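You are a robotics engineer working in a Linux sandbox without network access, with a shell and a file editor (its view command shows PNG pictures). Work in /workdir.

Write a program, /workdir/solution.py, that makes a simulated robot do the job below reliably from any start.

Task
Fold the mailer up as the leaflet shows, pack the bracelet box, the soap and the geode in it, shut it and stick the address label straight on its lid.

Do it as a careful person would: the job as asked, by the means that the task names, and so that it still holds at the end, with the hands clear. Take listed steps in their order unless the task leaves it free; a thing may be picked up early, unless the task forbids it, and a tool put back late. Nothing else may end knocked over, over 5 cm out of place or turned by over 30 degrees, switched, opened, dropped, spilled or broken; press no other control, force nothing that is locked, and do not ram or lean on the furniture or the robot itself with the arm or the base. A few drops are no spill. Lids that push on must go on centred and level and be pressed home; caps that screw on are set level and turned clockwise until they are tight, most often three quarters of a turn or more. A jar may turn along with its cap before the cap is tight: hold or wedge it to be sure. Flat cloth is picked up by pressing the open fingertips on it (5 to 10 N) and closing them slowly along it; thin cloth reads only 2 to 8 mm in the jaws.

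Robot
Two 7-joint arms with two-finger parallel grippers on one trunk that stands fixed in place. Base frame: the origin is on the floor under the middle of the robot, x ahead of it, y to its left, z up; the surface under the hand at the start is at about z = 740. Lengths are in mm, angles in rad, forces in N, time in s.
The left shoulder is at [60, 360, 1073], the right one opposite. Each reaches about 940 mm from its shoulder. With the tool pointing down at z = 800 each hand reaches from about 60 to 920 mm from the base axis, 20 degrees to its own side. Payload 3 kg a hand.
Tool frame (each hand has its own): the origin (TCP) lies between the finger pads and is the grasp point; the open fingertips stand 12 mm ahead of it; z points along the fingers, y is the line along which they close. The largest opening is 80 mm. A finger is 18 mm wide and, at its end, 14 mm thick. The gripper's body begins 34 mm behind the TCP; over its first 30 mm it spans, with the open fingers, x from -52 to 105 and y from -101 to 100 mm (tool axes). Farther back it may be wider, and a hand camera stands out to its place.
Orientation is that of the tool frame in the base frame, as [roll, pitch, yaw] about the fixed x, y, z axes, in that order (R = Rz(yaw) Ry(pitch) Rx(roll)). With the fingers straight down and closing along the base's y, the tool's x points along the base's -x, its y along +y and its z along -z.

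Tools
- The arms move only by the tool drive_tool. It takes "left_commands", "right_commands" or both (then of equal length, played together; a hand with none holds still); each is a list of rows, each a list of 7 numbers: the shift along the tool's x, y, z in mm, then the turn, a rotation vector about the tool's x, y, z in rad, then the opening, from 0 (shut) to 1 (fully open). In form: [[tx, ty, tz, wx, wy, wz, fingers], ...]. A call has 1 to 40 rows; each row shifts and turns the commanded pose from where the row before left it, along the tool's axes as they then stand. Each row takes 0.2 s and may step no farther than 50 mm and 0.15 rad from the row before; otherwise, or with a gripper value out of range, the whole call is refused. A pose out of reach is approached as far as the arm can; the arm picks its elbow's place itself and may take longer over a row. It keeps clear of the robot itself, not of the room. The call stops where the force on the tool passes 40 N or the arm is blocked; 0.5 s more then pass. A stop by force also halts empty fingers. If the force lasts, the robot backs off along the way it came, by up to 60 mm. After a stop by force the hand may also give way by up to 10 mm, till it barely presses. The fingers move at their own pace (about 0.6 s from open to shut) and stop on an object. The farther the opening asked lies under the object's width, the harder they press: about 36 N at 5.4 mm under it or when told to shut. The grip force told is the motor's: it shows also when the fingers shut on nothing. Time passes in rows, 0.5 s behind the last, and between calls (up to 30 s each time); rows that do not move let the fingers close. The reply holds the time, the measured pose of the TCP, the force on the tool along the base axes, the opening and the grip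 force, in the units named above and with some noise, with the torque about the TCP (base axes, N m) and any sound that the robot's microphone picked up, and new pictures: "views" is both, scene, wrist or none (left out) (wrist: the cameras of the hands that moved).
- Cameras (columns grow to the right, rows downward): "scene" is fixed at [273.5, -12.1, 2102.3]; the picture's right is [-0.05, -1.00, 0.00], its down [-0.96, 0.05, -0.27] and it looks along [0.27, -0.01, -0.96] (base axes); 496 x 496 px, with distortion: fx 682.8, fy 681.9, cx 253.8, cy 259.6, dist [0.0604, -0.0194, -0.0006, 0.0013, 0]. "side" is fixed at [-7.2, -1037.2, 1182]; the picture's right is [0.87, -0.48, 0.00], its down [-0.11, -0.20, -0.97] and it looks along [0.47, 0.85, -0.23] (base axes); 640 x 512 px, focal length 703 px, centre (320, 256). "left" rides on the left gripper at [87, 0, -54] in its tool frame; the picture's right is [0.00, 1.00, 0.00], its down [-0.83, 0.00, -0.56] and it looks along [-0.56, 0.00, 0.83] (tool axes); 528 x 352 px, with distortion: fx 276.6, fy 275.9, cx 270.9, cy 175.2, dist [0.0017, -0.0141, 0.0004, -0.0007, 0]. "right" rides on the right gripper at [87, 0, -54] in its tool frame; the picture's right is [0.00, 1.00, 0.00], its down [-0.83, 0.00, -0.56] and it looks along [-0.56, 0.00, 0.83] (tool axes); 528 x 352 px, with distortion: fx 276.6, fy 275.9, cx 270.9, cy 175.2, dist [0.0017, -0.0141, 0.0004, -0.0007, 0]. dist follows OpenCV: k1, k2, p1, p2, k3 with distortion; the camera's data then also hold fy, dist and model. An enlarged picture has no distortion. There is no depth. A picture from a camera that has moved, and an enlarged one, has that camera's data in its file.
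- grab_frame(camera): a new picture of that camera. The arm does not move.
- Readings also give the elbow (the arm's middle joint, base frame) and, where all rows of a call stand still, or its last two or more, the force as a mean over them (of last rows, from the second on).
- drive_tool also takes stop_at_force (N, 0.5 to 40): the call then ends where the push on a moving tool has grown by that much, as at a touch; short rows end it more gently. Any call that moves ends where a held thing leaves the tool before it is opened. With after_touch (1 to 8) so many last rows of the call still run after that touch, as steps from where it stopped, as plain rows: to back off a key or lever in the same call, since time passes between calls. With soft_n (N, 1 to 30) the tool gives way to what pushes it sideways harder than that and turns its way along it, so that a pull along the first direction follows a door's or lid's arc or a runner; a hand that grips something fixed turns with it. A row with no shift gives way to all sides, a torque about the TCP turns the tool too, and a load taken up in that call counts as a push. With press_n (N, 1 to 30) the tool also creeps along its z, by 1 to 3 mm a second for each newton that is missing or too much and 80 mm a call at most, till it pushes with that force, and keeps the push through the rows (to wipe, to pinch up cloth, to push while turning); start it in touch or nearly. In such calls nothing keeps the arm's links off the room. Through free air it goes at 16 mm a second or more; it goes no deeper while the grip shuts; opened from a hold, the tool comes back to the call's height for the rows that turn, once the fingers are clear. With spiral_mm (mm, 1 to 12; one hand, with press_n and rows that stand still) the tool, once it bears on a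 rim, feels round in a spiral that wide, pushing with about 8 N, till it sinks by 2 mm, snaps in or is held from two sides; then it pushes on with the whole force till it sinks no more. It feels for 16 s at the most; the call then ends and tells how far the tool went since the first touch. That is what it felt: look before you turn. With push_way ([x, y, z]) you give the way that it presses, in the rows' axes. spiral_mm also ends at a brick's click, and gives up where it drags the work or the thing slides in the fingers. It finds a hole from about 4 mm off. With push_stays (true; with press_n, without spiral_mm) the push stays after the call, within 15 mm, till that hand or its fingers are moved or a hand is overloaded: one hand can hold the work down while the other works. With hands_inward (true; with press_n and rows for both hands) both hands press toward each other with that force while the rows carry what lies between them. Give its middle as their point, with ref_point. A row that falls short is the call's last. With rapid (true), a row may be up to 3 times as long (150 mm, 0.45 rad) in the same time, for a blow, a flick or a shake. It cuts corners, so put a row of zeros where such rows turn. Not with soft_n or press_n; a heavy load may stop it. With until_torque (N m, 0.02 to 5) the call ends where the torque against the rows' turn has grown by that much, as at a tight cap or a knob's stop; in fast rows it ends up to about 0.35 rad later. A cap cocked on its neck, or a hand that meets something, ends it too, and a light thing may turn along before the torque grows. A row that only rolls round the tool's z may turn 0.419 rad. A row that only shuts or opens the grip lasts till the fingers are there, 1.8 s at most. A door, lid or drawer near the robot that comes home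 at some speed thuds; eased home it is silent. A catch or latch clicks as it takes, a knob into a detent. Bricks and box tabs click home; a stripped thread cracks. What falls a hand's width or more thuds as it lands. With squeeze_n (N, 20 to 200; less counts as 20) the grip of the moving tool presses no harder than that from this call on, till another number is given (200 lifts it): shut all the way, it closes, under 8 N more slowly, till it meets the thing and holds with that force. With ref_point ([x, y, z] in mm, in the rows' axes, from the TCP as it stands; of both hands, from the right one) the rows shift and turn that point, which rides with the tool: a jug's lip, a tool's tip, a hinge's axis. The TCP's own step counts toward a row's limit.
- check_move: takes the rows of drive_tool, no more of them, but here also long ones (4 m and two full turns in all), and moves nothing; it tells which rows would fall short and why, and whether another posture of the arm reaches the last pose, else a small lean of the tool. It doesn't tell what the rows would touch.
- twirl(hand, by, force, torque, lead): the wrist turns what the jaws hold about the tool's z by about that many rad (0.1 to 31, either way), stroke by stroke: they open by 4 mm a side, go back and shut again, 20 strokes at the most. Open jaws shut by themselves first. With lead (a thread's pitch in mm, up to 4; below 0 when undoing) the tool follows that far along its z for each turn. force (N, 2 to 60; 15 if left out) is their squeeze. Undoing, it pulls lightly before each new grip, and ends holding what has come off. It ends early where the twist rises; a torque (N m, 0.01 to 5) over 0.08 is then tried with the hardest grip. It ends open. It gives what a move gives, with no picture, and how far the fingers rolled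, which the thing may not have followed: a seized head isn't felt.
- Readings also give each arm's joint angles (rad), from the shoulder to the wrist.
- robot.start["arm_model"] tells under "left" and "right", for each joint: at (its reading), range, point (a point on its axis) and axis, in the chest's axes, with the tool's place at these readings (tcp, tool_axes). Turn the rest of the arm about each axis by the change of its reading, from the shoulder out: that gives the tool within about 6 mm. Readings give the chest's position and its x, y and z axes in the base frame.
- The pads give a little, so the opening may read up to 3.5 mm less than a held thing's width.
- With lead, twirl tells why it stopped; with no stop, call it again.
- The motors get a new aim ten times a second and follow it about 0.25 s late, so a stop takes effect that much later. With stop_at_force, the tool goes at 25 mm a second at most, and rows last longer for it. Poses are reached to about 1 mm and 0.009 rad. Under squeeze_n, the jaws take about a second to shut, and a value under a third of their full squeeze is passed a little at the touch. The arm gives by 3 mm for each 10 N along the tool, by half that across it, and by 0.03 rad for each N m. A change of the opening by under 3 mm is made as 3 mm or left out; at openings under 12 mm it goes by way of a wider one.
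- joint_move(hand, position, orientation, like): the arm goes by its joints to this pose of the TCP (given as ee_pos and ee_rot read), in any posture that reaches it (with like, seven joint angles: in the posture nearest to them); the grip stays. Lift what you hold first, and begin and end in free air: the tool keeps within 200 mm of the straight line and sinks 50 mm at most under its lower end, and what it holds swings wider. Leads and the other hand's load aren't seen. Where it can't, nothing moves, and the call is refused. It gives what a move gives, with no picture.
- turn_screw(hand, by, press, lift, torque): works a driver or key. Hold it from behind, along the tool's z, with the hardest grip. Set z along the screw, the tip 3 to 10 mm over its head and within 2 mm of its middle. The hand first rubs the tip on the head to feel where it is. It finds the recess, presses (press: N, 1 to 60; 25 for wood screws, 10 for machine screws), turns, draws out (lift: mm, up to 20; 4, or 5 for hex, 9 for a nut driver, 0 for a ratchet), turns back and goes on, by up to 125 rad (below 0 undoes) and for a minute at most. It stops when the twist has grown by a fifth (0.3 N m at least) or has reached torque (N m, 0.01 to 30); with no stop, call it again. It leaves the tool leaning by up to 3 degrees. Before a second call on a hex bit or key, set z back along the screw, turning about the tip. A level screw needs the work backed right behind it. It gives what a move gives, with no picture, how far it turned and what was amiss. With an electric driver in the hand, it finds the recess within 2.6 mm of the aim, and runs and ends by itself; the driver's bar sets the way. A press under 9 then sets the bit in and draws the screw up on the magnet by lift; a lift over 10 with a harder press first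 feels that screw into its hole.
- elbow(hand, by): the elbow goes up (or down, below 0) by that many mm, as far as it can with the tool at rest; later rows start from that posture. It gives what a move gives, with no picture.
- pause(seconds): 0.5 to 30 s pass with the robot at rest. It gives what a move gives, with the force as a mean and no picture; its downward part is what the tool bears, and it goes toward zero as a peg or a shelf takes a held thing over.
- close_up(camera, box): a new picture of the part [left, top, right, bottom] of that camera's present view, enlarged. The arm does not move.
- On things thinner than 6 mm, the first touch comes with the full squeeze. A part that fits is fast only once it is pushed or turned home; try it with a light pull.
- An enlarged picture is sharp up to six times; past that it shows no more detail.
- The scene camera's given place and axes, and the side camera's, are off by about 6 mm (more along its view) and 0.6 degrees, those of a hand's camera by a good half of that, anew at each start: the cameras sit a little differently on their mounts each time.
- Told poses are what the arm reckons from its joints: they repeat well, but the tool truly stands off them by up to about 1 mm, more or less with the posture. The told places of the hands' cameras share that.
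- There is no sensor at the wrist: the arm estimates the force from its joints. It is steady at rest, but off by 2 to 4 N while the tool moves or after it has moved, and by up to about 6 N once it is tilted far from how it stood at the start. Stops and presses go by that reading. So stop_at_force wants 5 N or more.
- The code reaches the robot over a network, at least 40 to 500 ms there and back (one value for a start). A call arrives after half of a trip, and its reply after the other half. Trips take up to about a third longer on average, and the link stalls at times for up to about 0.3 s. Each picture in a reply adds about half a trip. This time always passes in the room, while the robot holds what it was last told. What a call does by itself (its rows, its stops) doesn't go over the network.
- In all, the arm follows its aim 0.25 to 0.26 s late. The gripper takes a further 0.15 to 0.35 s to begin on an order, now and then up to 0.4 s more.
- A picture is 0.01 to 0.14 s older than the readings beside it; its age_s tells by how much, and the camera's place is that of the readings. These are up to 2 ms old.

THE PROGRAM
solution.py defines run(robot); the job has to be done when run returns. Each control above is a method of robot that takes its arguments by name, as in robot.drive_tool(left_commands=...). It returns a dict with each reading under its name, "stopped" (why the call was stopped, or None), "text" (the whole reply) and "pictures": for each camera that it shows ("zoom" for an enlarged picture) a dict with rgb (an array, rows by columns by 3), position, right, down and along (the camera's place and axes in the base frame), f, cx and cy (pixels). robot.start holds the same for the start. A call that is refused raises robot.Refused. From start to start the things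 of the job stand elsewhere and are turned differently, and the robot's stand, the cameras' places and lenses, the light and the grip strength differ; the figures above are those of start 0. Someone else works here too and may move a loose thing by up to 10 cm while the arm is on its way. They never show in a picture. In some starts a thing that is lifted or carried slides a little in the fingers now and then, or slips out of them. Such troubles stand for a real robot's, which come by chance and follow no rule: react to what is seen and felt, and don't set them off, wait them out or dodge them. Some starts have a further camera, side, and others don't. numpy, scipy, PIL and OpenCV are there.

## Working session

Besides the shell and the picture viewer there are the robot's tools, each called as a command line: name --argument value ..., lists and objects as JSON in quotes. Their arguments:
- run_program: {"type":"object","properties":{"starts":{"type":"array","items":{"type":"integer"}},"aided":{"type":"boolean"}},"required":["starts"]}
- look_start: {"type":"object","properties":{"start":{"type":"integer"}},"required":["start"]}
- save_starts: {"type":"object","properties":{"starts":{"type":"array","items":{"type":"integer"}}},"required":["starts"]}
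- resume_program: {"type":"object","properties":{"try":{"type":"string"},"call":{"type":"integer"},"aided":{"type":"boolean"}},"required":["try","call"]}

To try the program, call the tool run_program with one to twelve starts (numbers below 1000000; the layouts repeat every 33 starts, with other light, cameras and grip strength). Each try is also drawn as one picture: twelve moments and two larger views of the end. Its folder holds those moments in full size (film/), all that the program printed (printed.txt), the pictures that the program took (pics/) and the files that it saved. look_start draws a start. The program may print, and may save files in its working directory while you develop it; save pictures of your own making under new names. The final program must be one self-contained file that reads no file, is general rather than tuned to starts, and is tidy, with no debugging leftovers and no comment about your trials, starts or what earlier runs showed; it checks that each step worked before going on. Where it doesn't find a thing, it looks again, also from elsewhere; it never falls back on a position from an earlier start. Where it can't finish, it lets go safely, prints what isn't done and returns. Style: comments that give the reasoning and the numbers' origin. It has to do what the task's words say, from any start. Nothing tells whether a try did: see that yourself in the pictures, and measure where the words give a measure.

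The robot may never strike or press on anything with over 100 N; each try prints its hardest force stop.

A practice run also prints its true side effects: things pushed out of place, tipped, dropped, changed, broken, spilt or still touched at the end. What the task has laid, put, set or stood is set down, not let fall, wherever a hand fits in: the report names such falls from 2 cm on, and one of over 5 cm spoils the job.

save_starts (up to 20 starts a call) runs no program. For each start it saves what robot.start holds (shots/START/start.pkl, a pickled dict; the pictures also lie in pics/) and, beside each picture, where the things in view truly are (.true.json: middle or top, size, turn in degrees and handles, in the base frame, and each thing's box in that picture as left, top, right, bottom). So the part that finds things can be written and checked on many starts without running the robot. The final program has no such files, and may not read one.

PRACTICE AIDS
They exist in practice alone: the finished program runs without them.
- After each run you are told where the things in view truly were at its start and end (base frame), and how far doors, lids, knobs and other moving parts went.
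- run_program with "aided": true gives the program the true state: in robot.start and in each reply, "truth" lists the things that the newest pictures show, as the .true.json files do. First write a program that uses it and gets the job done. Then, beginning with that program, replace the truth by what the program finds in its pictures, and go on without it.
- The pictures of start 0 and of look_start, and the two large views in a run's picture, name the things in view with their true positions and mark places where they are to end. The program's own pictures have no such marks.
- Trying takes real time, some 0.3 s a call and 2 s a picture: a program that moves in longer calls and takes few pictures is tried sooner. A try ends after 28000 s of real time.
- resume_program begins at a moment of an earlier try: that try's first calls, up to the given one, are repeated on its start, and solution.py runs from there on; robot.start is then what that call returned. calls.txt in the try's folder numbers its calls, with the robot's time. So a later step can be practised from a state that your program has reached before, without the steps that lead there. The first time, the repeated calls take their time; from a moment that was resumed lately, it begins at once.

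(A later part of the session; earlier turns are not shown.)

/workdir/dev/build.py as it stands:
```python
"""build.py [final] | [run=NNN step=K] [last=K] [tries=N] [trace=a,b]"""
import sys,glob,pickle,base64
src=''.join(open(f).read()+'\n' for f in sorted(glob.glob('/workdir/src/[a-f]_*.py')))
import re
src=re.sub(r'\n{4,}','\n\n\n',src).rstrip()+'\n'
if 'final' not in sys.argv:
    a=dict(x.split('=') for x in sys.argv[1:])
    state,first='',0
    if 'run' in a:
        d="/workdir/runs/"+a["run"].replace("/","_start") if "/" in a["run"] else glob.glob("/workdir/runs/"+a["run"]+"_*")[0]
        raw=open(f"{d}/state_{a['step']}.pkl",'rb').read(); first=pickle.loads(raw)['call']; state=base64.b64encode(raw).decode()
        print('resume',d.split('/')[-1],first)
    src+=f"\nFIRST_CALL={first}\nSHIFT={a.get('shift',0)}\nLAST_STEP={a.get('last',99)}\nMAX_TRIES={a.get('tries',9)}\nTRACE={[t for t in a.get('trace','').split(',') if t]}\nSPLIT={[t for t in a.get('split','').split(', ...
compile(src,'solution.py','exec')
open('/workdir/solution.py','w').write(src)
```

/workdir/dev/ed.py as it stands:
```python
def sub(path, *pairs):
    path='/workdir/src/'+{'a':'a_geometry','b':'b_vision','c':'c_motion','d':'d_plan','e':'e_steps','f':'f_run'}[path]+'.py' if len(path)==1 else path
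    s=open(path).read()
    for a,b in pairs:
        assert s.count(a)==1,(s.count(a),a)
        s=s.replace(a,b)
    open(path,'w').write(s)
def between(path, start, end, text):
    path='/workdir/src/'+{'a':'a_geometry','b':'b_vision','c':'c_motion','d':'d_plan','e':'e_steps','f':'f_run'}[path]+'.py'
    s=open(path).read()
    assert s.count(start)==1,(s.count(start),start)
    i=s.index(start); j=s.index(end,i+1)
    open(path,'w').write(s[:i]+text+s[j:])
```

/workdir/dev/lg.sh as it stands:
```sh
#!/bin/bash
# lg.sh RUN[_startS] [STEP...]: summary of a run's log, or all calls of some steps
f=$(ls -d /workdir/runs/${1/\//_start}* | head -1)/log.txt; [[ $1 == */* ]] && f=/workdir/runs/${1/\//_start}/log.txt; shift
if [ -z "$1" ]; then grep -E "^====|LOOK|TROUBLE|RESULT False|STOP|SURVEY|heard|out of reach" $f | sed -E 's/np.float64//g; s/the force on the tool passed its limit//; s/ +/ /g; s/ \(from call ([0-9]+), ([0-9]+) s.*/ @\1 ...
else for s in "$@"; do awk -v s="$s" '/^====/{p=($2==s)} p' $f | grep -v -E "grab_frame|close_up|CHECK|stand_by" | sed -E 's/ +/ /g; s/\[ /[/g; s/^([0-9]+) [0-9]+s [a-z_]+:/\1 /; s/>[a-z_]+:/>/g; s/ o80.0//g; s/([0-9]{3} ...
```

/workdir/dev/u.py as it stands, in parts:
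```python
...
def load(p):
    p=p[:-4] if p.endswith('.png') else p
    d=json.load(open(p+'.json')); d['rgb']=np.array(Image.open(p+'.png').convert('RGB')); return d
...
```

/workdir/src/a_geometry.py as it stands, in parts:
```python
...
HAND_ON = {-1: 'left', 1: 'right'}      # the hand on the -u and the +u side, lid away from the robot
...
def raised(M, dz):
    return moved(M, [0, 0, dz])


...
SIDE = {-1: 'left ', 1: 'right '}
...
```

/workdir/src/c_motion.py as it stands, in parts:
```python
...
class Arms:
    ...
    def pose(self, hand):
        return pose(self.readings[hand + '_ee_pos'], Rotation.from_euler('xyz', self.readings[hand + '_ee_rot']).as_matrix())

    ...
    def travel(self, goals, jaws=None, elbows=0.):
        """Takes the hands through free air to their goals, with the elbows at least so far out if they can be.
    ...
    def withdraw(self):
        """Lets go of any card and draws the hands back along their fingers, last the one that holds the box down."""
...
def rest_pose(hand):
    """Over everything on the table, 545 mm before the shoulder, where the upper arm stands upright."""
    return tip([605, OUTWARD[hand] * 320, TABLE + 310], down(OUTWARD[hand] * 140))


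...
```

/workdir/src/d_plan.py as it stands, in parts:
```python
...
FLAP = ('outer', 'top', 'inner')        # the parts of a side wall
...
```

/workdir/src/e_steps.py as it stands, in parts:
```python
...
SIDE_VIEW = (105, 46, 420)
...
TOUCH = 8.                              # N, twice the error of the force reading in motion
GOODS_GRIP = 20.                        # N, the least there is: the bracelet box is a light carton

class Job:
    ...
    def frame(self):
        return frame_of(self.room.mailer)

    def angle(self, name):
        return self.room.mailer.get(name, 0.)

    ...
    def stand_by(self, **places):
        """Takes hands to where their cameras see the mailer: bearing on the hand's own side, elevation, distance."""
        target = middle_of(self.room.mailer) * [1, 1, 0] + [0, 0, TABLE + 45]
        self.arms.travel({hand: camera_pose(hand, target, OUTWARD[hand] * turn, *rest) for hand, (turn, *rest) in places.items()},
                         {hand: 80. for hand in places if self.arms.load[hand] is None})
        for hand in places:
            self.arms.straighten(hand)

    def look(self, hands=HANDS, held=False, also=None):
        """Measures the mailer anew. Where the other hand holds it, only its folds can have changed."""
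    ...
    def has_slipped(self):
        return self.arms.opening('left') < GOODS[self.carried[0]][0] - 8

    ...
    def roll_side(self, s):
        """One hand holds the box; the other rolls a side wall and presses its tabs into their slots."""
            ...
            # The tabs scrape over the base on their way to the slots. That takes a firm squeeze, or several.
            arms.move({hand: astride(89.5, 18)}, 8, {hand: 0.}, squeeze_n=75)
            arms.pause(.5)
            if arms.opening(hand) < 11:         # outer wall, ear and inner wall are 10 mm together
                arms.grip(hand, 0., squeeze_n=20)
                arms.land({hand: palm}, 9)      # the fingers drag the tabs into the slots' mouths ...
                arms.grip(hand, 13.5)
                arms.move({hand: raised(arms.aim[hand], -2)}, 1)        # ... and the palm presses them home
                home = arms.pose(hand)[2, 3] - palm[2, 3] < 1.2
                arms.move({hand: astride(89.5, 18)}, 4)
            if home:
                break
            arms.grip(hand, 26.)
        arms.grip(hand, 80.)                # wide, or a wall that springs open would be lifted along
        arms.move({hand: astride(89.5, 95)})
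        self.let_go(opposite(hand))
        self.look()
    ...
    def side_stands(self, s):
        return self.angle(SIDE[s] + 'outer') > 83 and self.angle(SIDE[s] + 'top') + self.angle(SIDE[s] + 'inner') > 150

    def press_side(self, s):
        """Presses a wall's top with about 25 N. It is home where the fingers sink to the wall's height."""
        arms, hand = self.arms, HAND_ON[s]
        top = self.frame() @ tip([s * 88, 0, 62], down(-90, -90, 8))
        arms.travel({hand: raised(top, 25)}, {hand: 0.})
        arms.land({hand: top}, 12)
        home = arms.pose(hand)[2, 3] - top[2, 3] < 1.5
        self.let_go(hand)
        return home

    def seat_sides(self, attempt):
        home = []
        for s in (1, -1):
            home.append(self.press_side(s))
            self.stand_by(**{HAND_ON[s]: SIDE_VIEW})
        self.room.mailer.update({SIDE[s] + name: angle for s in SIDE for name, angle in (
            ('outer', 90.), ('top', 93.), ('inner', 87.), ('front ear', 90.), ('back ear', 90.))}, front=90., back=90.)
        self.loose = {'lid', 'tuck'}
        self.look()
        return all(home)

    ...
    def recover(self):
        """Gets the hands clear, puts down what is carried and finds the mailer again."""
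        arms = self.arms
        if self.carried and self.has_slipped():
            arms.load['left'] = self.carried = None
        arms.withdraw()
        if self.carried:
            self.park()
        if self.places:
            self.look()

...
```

```bash
cd /workdir && grep -n "51 N" -B3 -A4 runs/103_start43/log.txt | grep -v "grab_fr" | sed -E 's/ +/ /g' | cut -c1-200; echo; W=200 dev/lg.sh 103/34 6 | head -16; echo; W=170 dev/lg.sh 103/52 1 | grep -B8 -A8 TROUBLE | head -30; echo; W=170 dev/lg.sh 103/41 3 | grep -v joint_move | head -32; grep -n "def move_box" -A24 src/e_steps.py
```

```text
170- LOOK x=545(+1.1) y=-40 yaw=-0 F=80 B=40 L=2 T=18 [0.2s 0.99]
171-181 352s fold_back:1678 travel 14 |l [545.7 228.4 865.4] F[1 1 4] o80.1 e299
172:182 355s fold_back:1680 move 38 |l [545.5 145. 815.4] F[0 0 2] o80.1 e296 STOP stopped in row 11 (right hand): the force on the tool passed its limit at 51 N (the readin
173-183 358s fold_back:1680 move 11 |r [544.4 -64.4 756.5] F[-4 -4 32] o80.1 e166
174-184 365s fold_back:1680 move 30 |l [546.2 -2.1 783.5] F[-3 11 17] o80.1 e214
175-185 371s fold_back:1682 pause pause |l [546.3 -2.8 782.9] F[-2 9 15] o80.1 e214 |r [544.5 -64.5 756.5] F[-4 -5 30] o80.1 e167
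176-186 377s fold_back:1683 move 26 |l [545.1 243. 827. ] F[2 1 2] o80.1 e302

==== 6 turn the box (from call 240, 404 s, real 356 s)
242 1694 travel 14 |r [555 -42.3 844.7] F[-2 -2 -1] o60.1 e39
243 1695 move 7 |r [556 -43.6 794.9] F[0 -2 1] o60.1 e46
244 1696 grip 1 |r [556 -43.4 795.4] F[0 -2 2] o2.9
245 1702 move 40 |r [521 131 795.3] F[-2 -4 0] o2.9 e-17
246 1702 move 5 |r [513 144 795.6] F[0 -2 1] o2.9
247 1703 grip 1 |r [513 144 795.6] F[1 -2 0] o59.8
248 1704 move 5 |r [513 144 821.2] F[-2 -2 0] o59.8 right hand out of reach, approached as far as the arm can: row 3 (row 3: the arm would meet the other arm; short by 4.0 mm and 0.0 rad)
 TROUBLE a hand did not reach its place
249 2124 withdraw pause |l [480 242 1049.4] F[0 1 2] o79.9 e126 |r [514 144 821.2] F[-1 -2 0] o59.8 e-93
250 2124 withdraw 11 |r [514 144 821.2] F[-1 -2 0] o59.8 e-93 right hand out of reach, approached as far as the arm can: row 1 (row 1: the arm would meet the other arm; short by 4.0 mm and 0.0 rad)
251 recover:2124 joint_move STOP REFUSED it found no way there; nothing moved
252 2124 withdraw 11 |r [514 144 821.2] F[-1 -2 0] o59.8 e-93 right hand out of reach, approached as far as the arm can: row 1 (row 1: the arm would meet the other arm; short by 5.0 mm and 0.0 rad)
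253 recover:2124 joint_move STOP REFUSED it found no way there; nothing moved
 LOOK x=569 y=169 yaw=-89 F=80 B=62 L=-17 T=14(-2.7) [0.4s 0.99]
 RESULT True

==== 1 clear the ground (from call 30, 24 s, real 26 s)
32 1509>1447 travel 8 |l [499 273 881.3] F[0 0 -2] o80.1 e-0
 GOOD bracelet box (array([502.9, 273.1]), 54) ([501.0, 275.0, 749.0], 54.0, 0)
35 1509>1459 travel 5 |l [503 273 796.1] F[1 1 -1] o80.1
36 1509>1460 move 8 |l [503 272 771.5] F[-1 1 -1] o80.1 e-0 STOP stopped in row 8 (left hand): the force on the tool changed by as much as was asked; the c
 TROUBLE stopped in row 8 (left hand): the force on the tool changed by as much as was asked; the commanded pose now lies on the row's line, as far along as the tool got
37 2124 withdraw pause |l [503 272 771.6] F[1 0 -2] o80.1 e-0 |r [574 -224 1048.7] F[1 0 0] o80.1 e2f
38 2124 withdraw 11 |l [502 273 825.7] F[1 1 -2] o80.1 e1
 LOOK x=552 y=-35 yaw=-100 [0.1s 1.00]
45 1505>1434>1366 travel 13 |l [430 329 1072.1] F[0 2 -1] o80.1 e-26f |r [430 -330 1072.7] F[3 -1 0] o80.1 e-24f
 GOOD bracelet box None ([541.0, 317.0, 749.0], 55.0, 0)
50 1509>1447 travel 7 |l [541 316 880.7] F[-1 2 -1] o80.1 e5
 GOOD bracelet box (array([543.1, 315.1]), 56) ([541.0, 317.0, 749.0], 55.0, 0)
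53 1509>1459 travel 5 |l [543 315 795.7] F[1 1 -2] o80.1

==== 3 fold the front wall (from call 96, 153 s, real 122 s)
98 1627>1591 travel 14 |l [566 77.4 785.4] F[0 0 -1] o79.7 e56
103 1627>1592 land 4 |l [564 77.7 761.6] F[0 0 -1] o79.7
104 1627>1592 land 11 |l [564 78.1 757.3] F[2 -2 24] o79.7 e171
105 1627>1594 move 2 |l [564 78.1 757.3] F[1 2 25] o79.7
107 1629>1611 travel 16 |r [589 -101 780.2] F[0 0 0] o80.1 e-32
108 1629>1612 feel 3 |r [589 -102 756.7] F[0 1 0] o80.1
109 1629>1612 feel 6 |r [589 -102 752.5] F[-1 -1 6] o79.9 e-32
110 1629>1613 move 1 |r [589 -103 752.5] F[1 -1 0] o80.1
111 1629>1616 move 8 |r [589 -95.9 752.5] F[-2 -7 1] o79.1 e-32
112 1629>1621 move 10 |r [591 -91. 774.7] F[-1 0 0] o80.1 e-33 STOP stopped in row 8 (left hand): the force on the tool passed its limit at 40 N (the readings
113 1629>1621 move 10 |l [564 78.4 757.3] F[-1 4 26] o79.7 e170
114 1629>1621 move 4 |r [589 -76.3 791.9] F[-1 -1 -1] o80.1
115 1629>1622 pause pause |l [564 78.4 757.3] F[-1 4 26] o79.7 e170 |r [589 -76.3 791.6] F[-1 -1 -1] o80.1 e-30
116 1629>1623 move 7 |r [588 -102 806.1] F[1 1 -1] o80.1 e-29
 LOOK x=565(+0.9) y=70(-3.1) yaw=-0 F=14(+7.1) [0.1s 0.98]
122 1634 travel 12 |r [565 -64.1 776.5] F[3 -1 -1] o80.1 e46
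127 1635 move 7 |r [565 -49.9 758 ] F[1 -2 0] o80.1 e170
128 1637 move 17 |r [564 35.6 776.7] F[2 -2 0] o80.1 e214
129 1639 pause pause |l [564 78.2 757.3] F[0 4 26] o79.7 e170 |r [564 35.5 776.9] F[2 -2 0] o80.1 e214
130 1640 move 13 |r [565 -36.7 816.8] F[2 -1 -2] o80.1 e209
131 1641>1601>1598 move 4 |l [564 78.2 757.6] F[2 0 0] o79.7
132 1641>1602 move 3 |l [564 78.4 784.3] F[1 0 -2] o79.7
 LOOK x=565 y=73 yaw=1 F=7 [0.2s 1.00]
 RESULT False
145 1627>1591 travel 15 |l [565 80.6 786.1] F[2 2 0] o79.7 e-104f
148 1627>1591 travel 14 |l [604 319 1062.3] F[0 0 -2] o79.7 e-96f
153 1627>1591 travel 13 |l [564 81.2 786.6] F[1 1 0] o79.7 e168
154 1627>1591 travel 1 |l [564 80.3 785.6] F[1 0 0] o79.7
155 1627>1592 land 3 |l [565 79.8 760.9] F[2 0 -1] o79.7
156 1627>1592 land 11 |l [563 81. 757.2] F[0 0 25] o79.7 e167
157 1627>1594 move 2 |l [563 81. 757.2] F[-1 2 26] o79.7
415:    def move_box(self, place):
416-        """Takes the front wall as a handle and draws the box to a work place, its lid away from the robot."""
417-        room, arms = self.room, self.arms
418-        if self.is_at(place, 25, 8):
419-            return True
420-        handle = tip([25, -54, 43], down(180))       # card that covers the whole pad may cling to it when it is let go
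421-        arms.travel({'right': raised(self.frame() @ handle, 50)}, {'right': 60.})
422-        arms.move({'right': self.frame() @ handle}, 8)
423-        arms.grip('right', 0., squeeze_n=20)
424-        if arms.opening('right') < 1:
425-            raise Trouble('the front wall is not in the jaws')
426-        start, goal = room.mailer, self.places[place]
427-        self.expect(goal)
428-        turns = np.linspace(start['yaw'], goal['yaw'], int(abs(start['yaw'] - goal['yaw']) / 3) + 2)
429-        arms.move({'right': [flat(goal['x'], goal['y'], yaw) @ handle for yaw in turns]}, 12)
430-        arms.grip('right', 60.)
431-        arms.move({'right': raised(arms.aim['right'], 50)})
432-        self.look()
433-        return self.is_at(place, 25, 8)
434-
435-    # ------------------------------------------------------------ ears and side walls
436-
437-    def hold_flap(self, s):
438-        self.hold(HAND_ON[s], self.frame() @ tip([s * 178, 0, CARD], down(90 - 90 * s)), 12)
439-
```

```bash
cd /workdir && cat > /tmp/e.py <<'EOF'
exec(open('/workdir/dev/ed.py').read())
sub('e',
("home = arms.pose(hand)[2, 3] - palm[2, 3] < 1.2","home = arms.pose(hand)[2, 3] - palm[2, 3] < SEATED"),
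("home = arms.pose(hand)[2, 3] - top[2, 3] < 1.5","home = arms.pose(hand)[2, 3] - top[2, 3] < SEATED"),
("GOODS_GRIP = 20. ","SEATED = 1.9                            # tabs that miss their slots keep a wall 2.4 mm up; the arm's reading errs by 1 mm\nGOODS_GRIP = 20. "),
("""        self.look()
        return home and self.side_stands(s)
""","""        self.look()
        if home and self.angle(SIDE[s] + 'outer') > 83:         # the outline hardly shows the inner wall, but it was felt
            self.room.mailer.update({SIDE[s] + name: 90. for name in FLAP})
        return home and self.side_stands(s)
"""),
("""        home = []
        for s in (1, -1):
            home.append(self.press_side(s))
            self.stand_by(**{HAND_ON[s]: SIDE_VIEW})
""","""        for s in (1, -1):
            if not (self.side_stands(s) and self.press_side(s)):
                self.roll_side(s)
                return False
            self.stand_by(**{HAND_ON[s]: SIDE_VIEW})
"""),
("""        self.look()
        return all(home)
""","""        self.look()
        return True
"""),
("""        if self.carried and self.has_slipped():
            arms.load['left'] = self.carried = None
        arms.withdraw()
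""","""        arms.withdraw()
        if self.carried and self.has_slipped():
            arms.load['left'] = self.carried = None
"""),
("""        arms.travel({'right': raised(self.frame() @ handle, 50)}, {'right': 60.})
""","""        arms.travel({'left': rest_pose('left'), 'right': raised(self.frame() @ handle, 50)}, {'right': 60.})
"""),
)
EOF
python3 /tmp/e.py && python3 dev/build.py && grep -n "self.loose = \|self.loose -=" src/e_steps.py; sed -n '/def fold_tuck/,/def lay_label/p' src/e_steps.py | head -150
```

```text
30:        self.loose = set()              # the creases whose angles are followed in the pictures
636:        self.loose = {'lid', 'tuck'}
    def fold_tuck(self, attempt):
        """Presses the tuck flap's edge toward the lid's crease. The push goes down into the box, so it needs no holding."""
        self.look()
        arms, M = self.arms, self.frame()
        chord = LID_LENGTH * unit(0) + TUCK_LENGTH * unit(self.angle('tuck'))
        length, slope = np.linalg.norm(chord), 90 + self.angle('lid') + bearing(chord)

        def at(angle, distance):
            return M @ tip([0, *(LID_CREASE + distance * unit(angle))], down(180))
        arms.travel({'left': at(slope, length + 25)}, {'left': 0.})
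        arms.move({'left': at(slope, length + 4)}, 8)
        arms.move({'left': at(slope, length - 4)}, 2)
        self.expect({'tuck': 91., 'lid': -22.})
        arms.move({'left': [at(ramp(distance, 100, 92, length, slope), distance) for distance in np.linspace(length - 4, 75, 20)]}, 4)
        arms.pause(5)
        arms.move({'left': at(92, 150)})
        self.look()
        return self.angle('tuck') > 80

    def fold_wing(self, s):
        """One hand stands the lid upright and presses on its top edge, the other sweeps the wing in."""
        arms, M, hand = self.arms, self.frame(), HAND_ON[s]
        other, name, slope = opposite(hand), SIDE[s] + 'wing', 90 + self.angle('lid')

        def on_nose(angle, dz):
            return raised(M @ tip([0, *(LID_CREASE + 105.5 * unit(angle))], down(-90)), dz)
        self.hold(other, on_nose(slope, 0), 2)
        arms.move({other: [on_nose(angle, -3) for angle in np.linspace(slope, 88, 5)]}, 8)
        arms.move({other: on_nose(88, -9)}, 2)
        self.expect({'lid': -2.})
        first = max(0., self.angle(name) - 15)
        arms.travel({hand: moved(M @ at_wing(s, first, 15), s * 40 * M[:3, 0])}, {hand: 0.})
        self.expect({name: 89.})
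        arms.move({hand: [M @ at_wing(s, first, 15)] + [M @ at_wing(s, angle) for angle in np.linspace(first, 153, 13)]})
        arms.pause(5)
        arms.move({hand: [M @ at_wing(s, angle) for angle in (140, 120, 100, 80)] + [moved(M @ at_wing(s, 80), s * 50 * M[:3, 0])]}, 12)
        self.let_go(other)
        self.expect({'lid': -13.})
        self.look()
        return self.angle(name) > 80

    def lower_lid(self, attempt):
        """Draws the lid forward with a fingertip pressed on its top edge: a level push would slide the box."""
        arms, M, rise = self.arms, self.frame(), 90 - self.angle('lid')

        def on_nose(angle, gap):        # with the rear one of the open fingers
            return M @ tip([0, *(LID_CREASE + (105.5 + gap) * unit(180 - angle) - [47, 0])], down(180))
        arms.travel({'left': raised(on_nose(rise, 0), 28)}, {'left': 80.})
        arms.land({'left': on_nose(rise, 0)}, 3)
        self.expect({'lid': 30.})
        arms.move({'left': [on_nose(angle, ramp(angle, 54, -1, 75, -3)) for angle in np.linspace(rise, 35, 11)]}, 8)
        arms.pause(4)
        arms.move({'left': [on_nose(angle, -1) for angle in (42, 50, 58, 66)] + [on_nose(70, 10), raised(on_nose(70, 10), 20)]}, 8)
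        self.look()
        return self.angle('lid') > 15

    def shut_lid(self, attempt):
        """With one finger on the lid and one on the tuck flap, bends the flap in so that it passes the front wall."""
        arms, M = self.arms, self.frame()
        rise, tuck = 94 - self.angle('lid'), self.angle('tuck')
        if rise > 20:
            start = M @ astride_nose(max(rise, 48), tuck, 45)[0]
            arms.travel({'left': start @ pose([0, 0, -45])}, {'left': 45.})
            arms.move({'left': start})
            self.expect({'lid': 90., 'tuck': 90., 'left wing': 90., 'right wing': 90.})
            arms.move({'left': [M @ astride_nose(angle, tuck, 45)[0] for angle in np.linspace(max(rise, 48), 46, 4)]}, 6)
            for rises, tuck in (((42,), 100), ((37, 32, 27, 22, 17), 115)):
                opening = astride_nose(30, tuck)[1]
                arms.move({'left': [M @ astride_nose(angle, tuck)[0] for angle in rises]}, 3, {'left': opening})
            lean = np.degrees(np.arccos(-arms.aim['left'][2, 2]))
            arms.move({'left': [M @ astride_nose(angle, tuck, opening, tilt)[0]
                                 for angle, tilt in ((15, .7 * lean), (13, .3 * lean), (11, 0), (8, -8))]}, 3)
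            arms.move({'left': M @ astride_nose(-6, tuck, opening, -8)[0]}, 2)
            self.let_go('left')
        self.expect({'lid': 90.})
        self.hold('left', M @ tip([0, -25, LID_TOP], down(180)), 7, 0.)
        arms.pause(5)
        self.let_go('left')
        self.look(also=LOW_VIEW)
        return self.is_shut()

    def is_shut(self):
        return min(self.angle(name) for name in ('lid', 'tuck', 'left wing', 'right wing')) > 80

    # ------------------------------------------------------------ the label

    def seek_label(self):
        room = self.room
        for turn, elevation, distance in ((200, 68, 240), (240, 62, 300), (170, 70, 380)):
            self.arms.travel({'right': camera_pose('right', room.label[:3, 3], bearing(room.label[:, 0]) + turn, elevation, distance)}, {'right': 80.})
            view = self.view('right')
            label = find_label(view)
            if label is not None:
                finer = find_label(view, label[:2, 3], 80)
                return label if finer is None else finer
        return None

    def peel_label(self, attempt):
        """Pinches the corner that stands out of the feeder, from the right, and peels the label up."""
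        room, arms = self.room, self.arms
        label = self.seek_label()
        if label is None:
            raise Trouble('the label is not seen on the feeder')
        room.label = label

        self.skew = next((skew for skew in range(0, 40, 5) if reach_left('right', label @ at_label(skew, 55, 14)) > 15), 40)

        def at(back, z):
            return label @ at_label(self.skew, back, z)
        arms.travel({'right': at(55, 14)}, {'right': 24.})
        arms.move({'right': [at(32, 2), at(-2, -1.5)]}, 6)        # the lower finger passes 4 mm under the label's edge
        arms.move({'right': at(-1.5, 4)}, 2)
        arms.move({'right': at(-1, 7)}, 2, {'right': 14.})
        arms.move({'right': at(0, 10)}, 2, {'right': 0.}, squeeze_n=20)
        arms.move({'right': [at(4, 18), at(8, 30)]}, 3)
        arms.move({'right': [at(14, 45), at(20, 60), at(25, 80), at(30, 110)]}, 5)
        arms.load['right'] = np.array([[-19, 0, 35, 28], [-19, 0, 68, 30]], float)
        if find_label(self.view('scene', label[:3, 3]), label[:2, 3], 80) is None:
            return True
        arms.load['right'] = None
        return False

    def on_lid(self, hand, u, v=LABEL_PLACE[1]):
        """The edge of closed fingertips on the shut lid, each hand leant to its own side."""
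        side = 180 if hand == 'left' else 0
        return self.frame() @ tip([u, v, LID_TOP], down(side, side, 45 if hand == 'left' else 25), x=8)

    def label_on_lid(self, views):
        """How the label lies off its place on the lid, or None if it is not there."""
        return next((patch for view in views for patch in white_patches(view, self.frame() @ LABEL_ON_LID, 90)), None)

    def label_in_hand(self):
        """How the label sits in the right hand's fingers, off the way it was meant to be pinched."""
        meant = self.arms.pose('right') @ np.linalg.inv(at_label(self.skew, 2, 0, 90))
        for side, elevation in ((90, 48), (120, 55), (70, 40)):
            self.arms.travel({'left': camera_pose('left', meant[:3, 3], side, elevation, 270)}, {'left': 80.})
            for patch in white_patches(self.view('left'), meant, 75):
                return patch
        raise Trouble('the label is not seen in the fingers')

    def lay_label(self, attempt):
```

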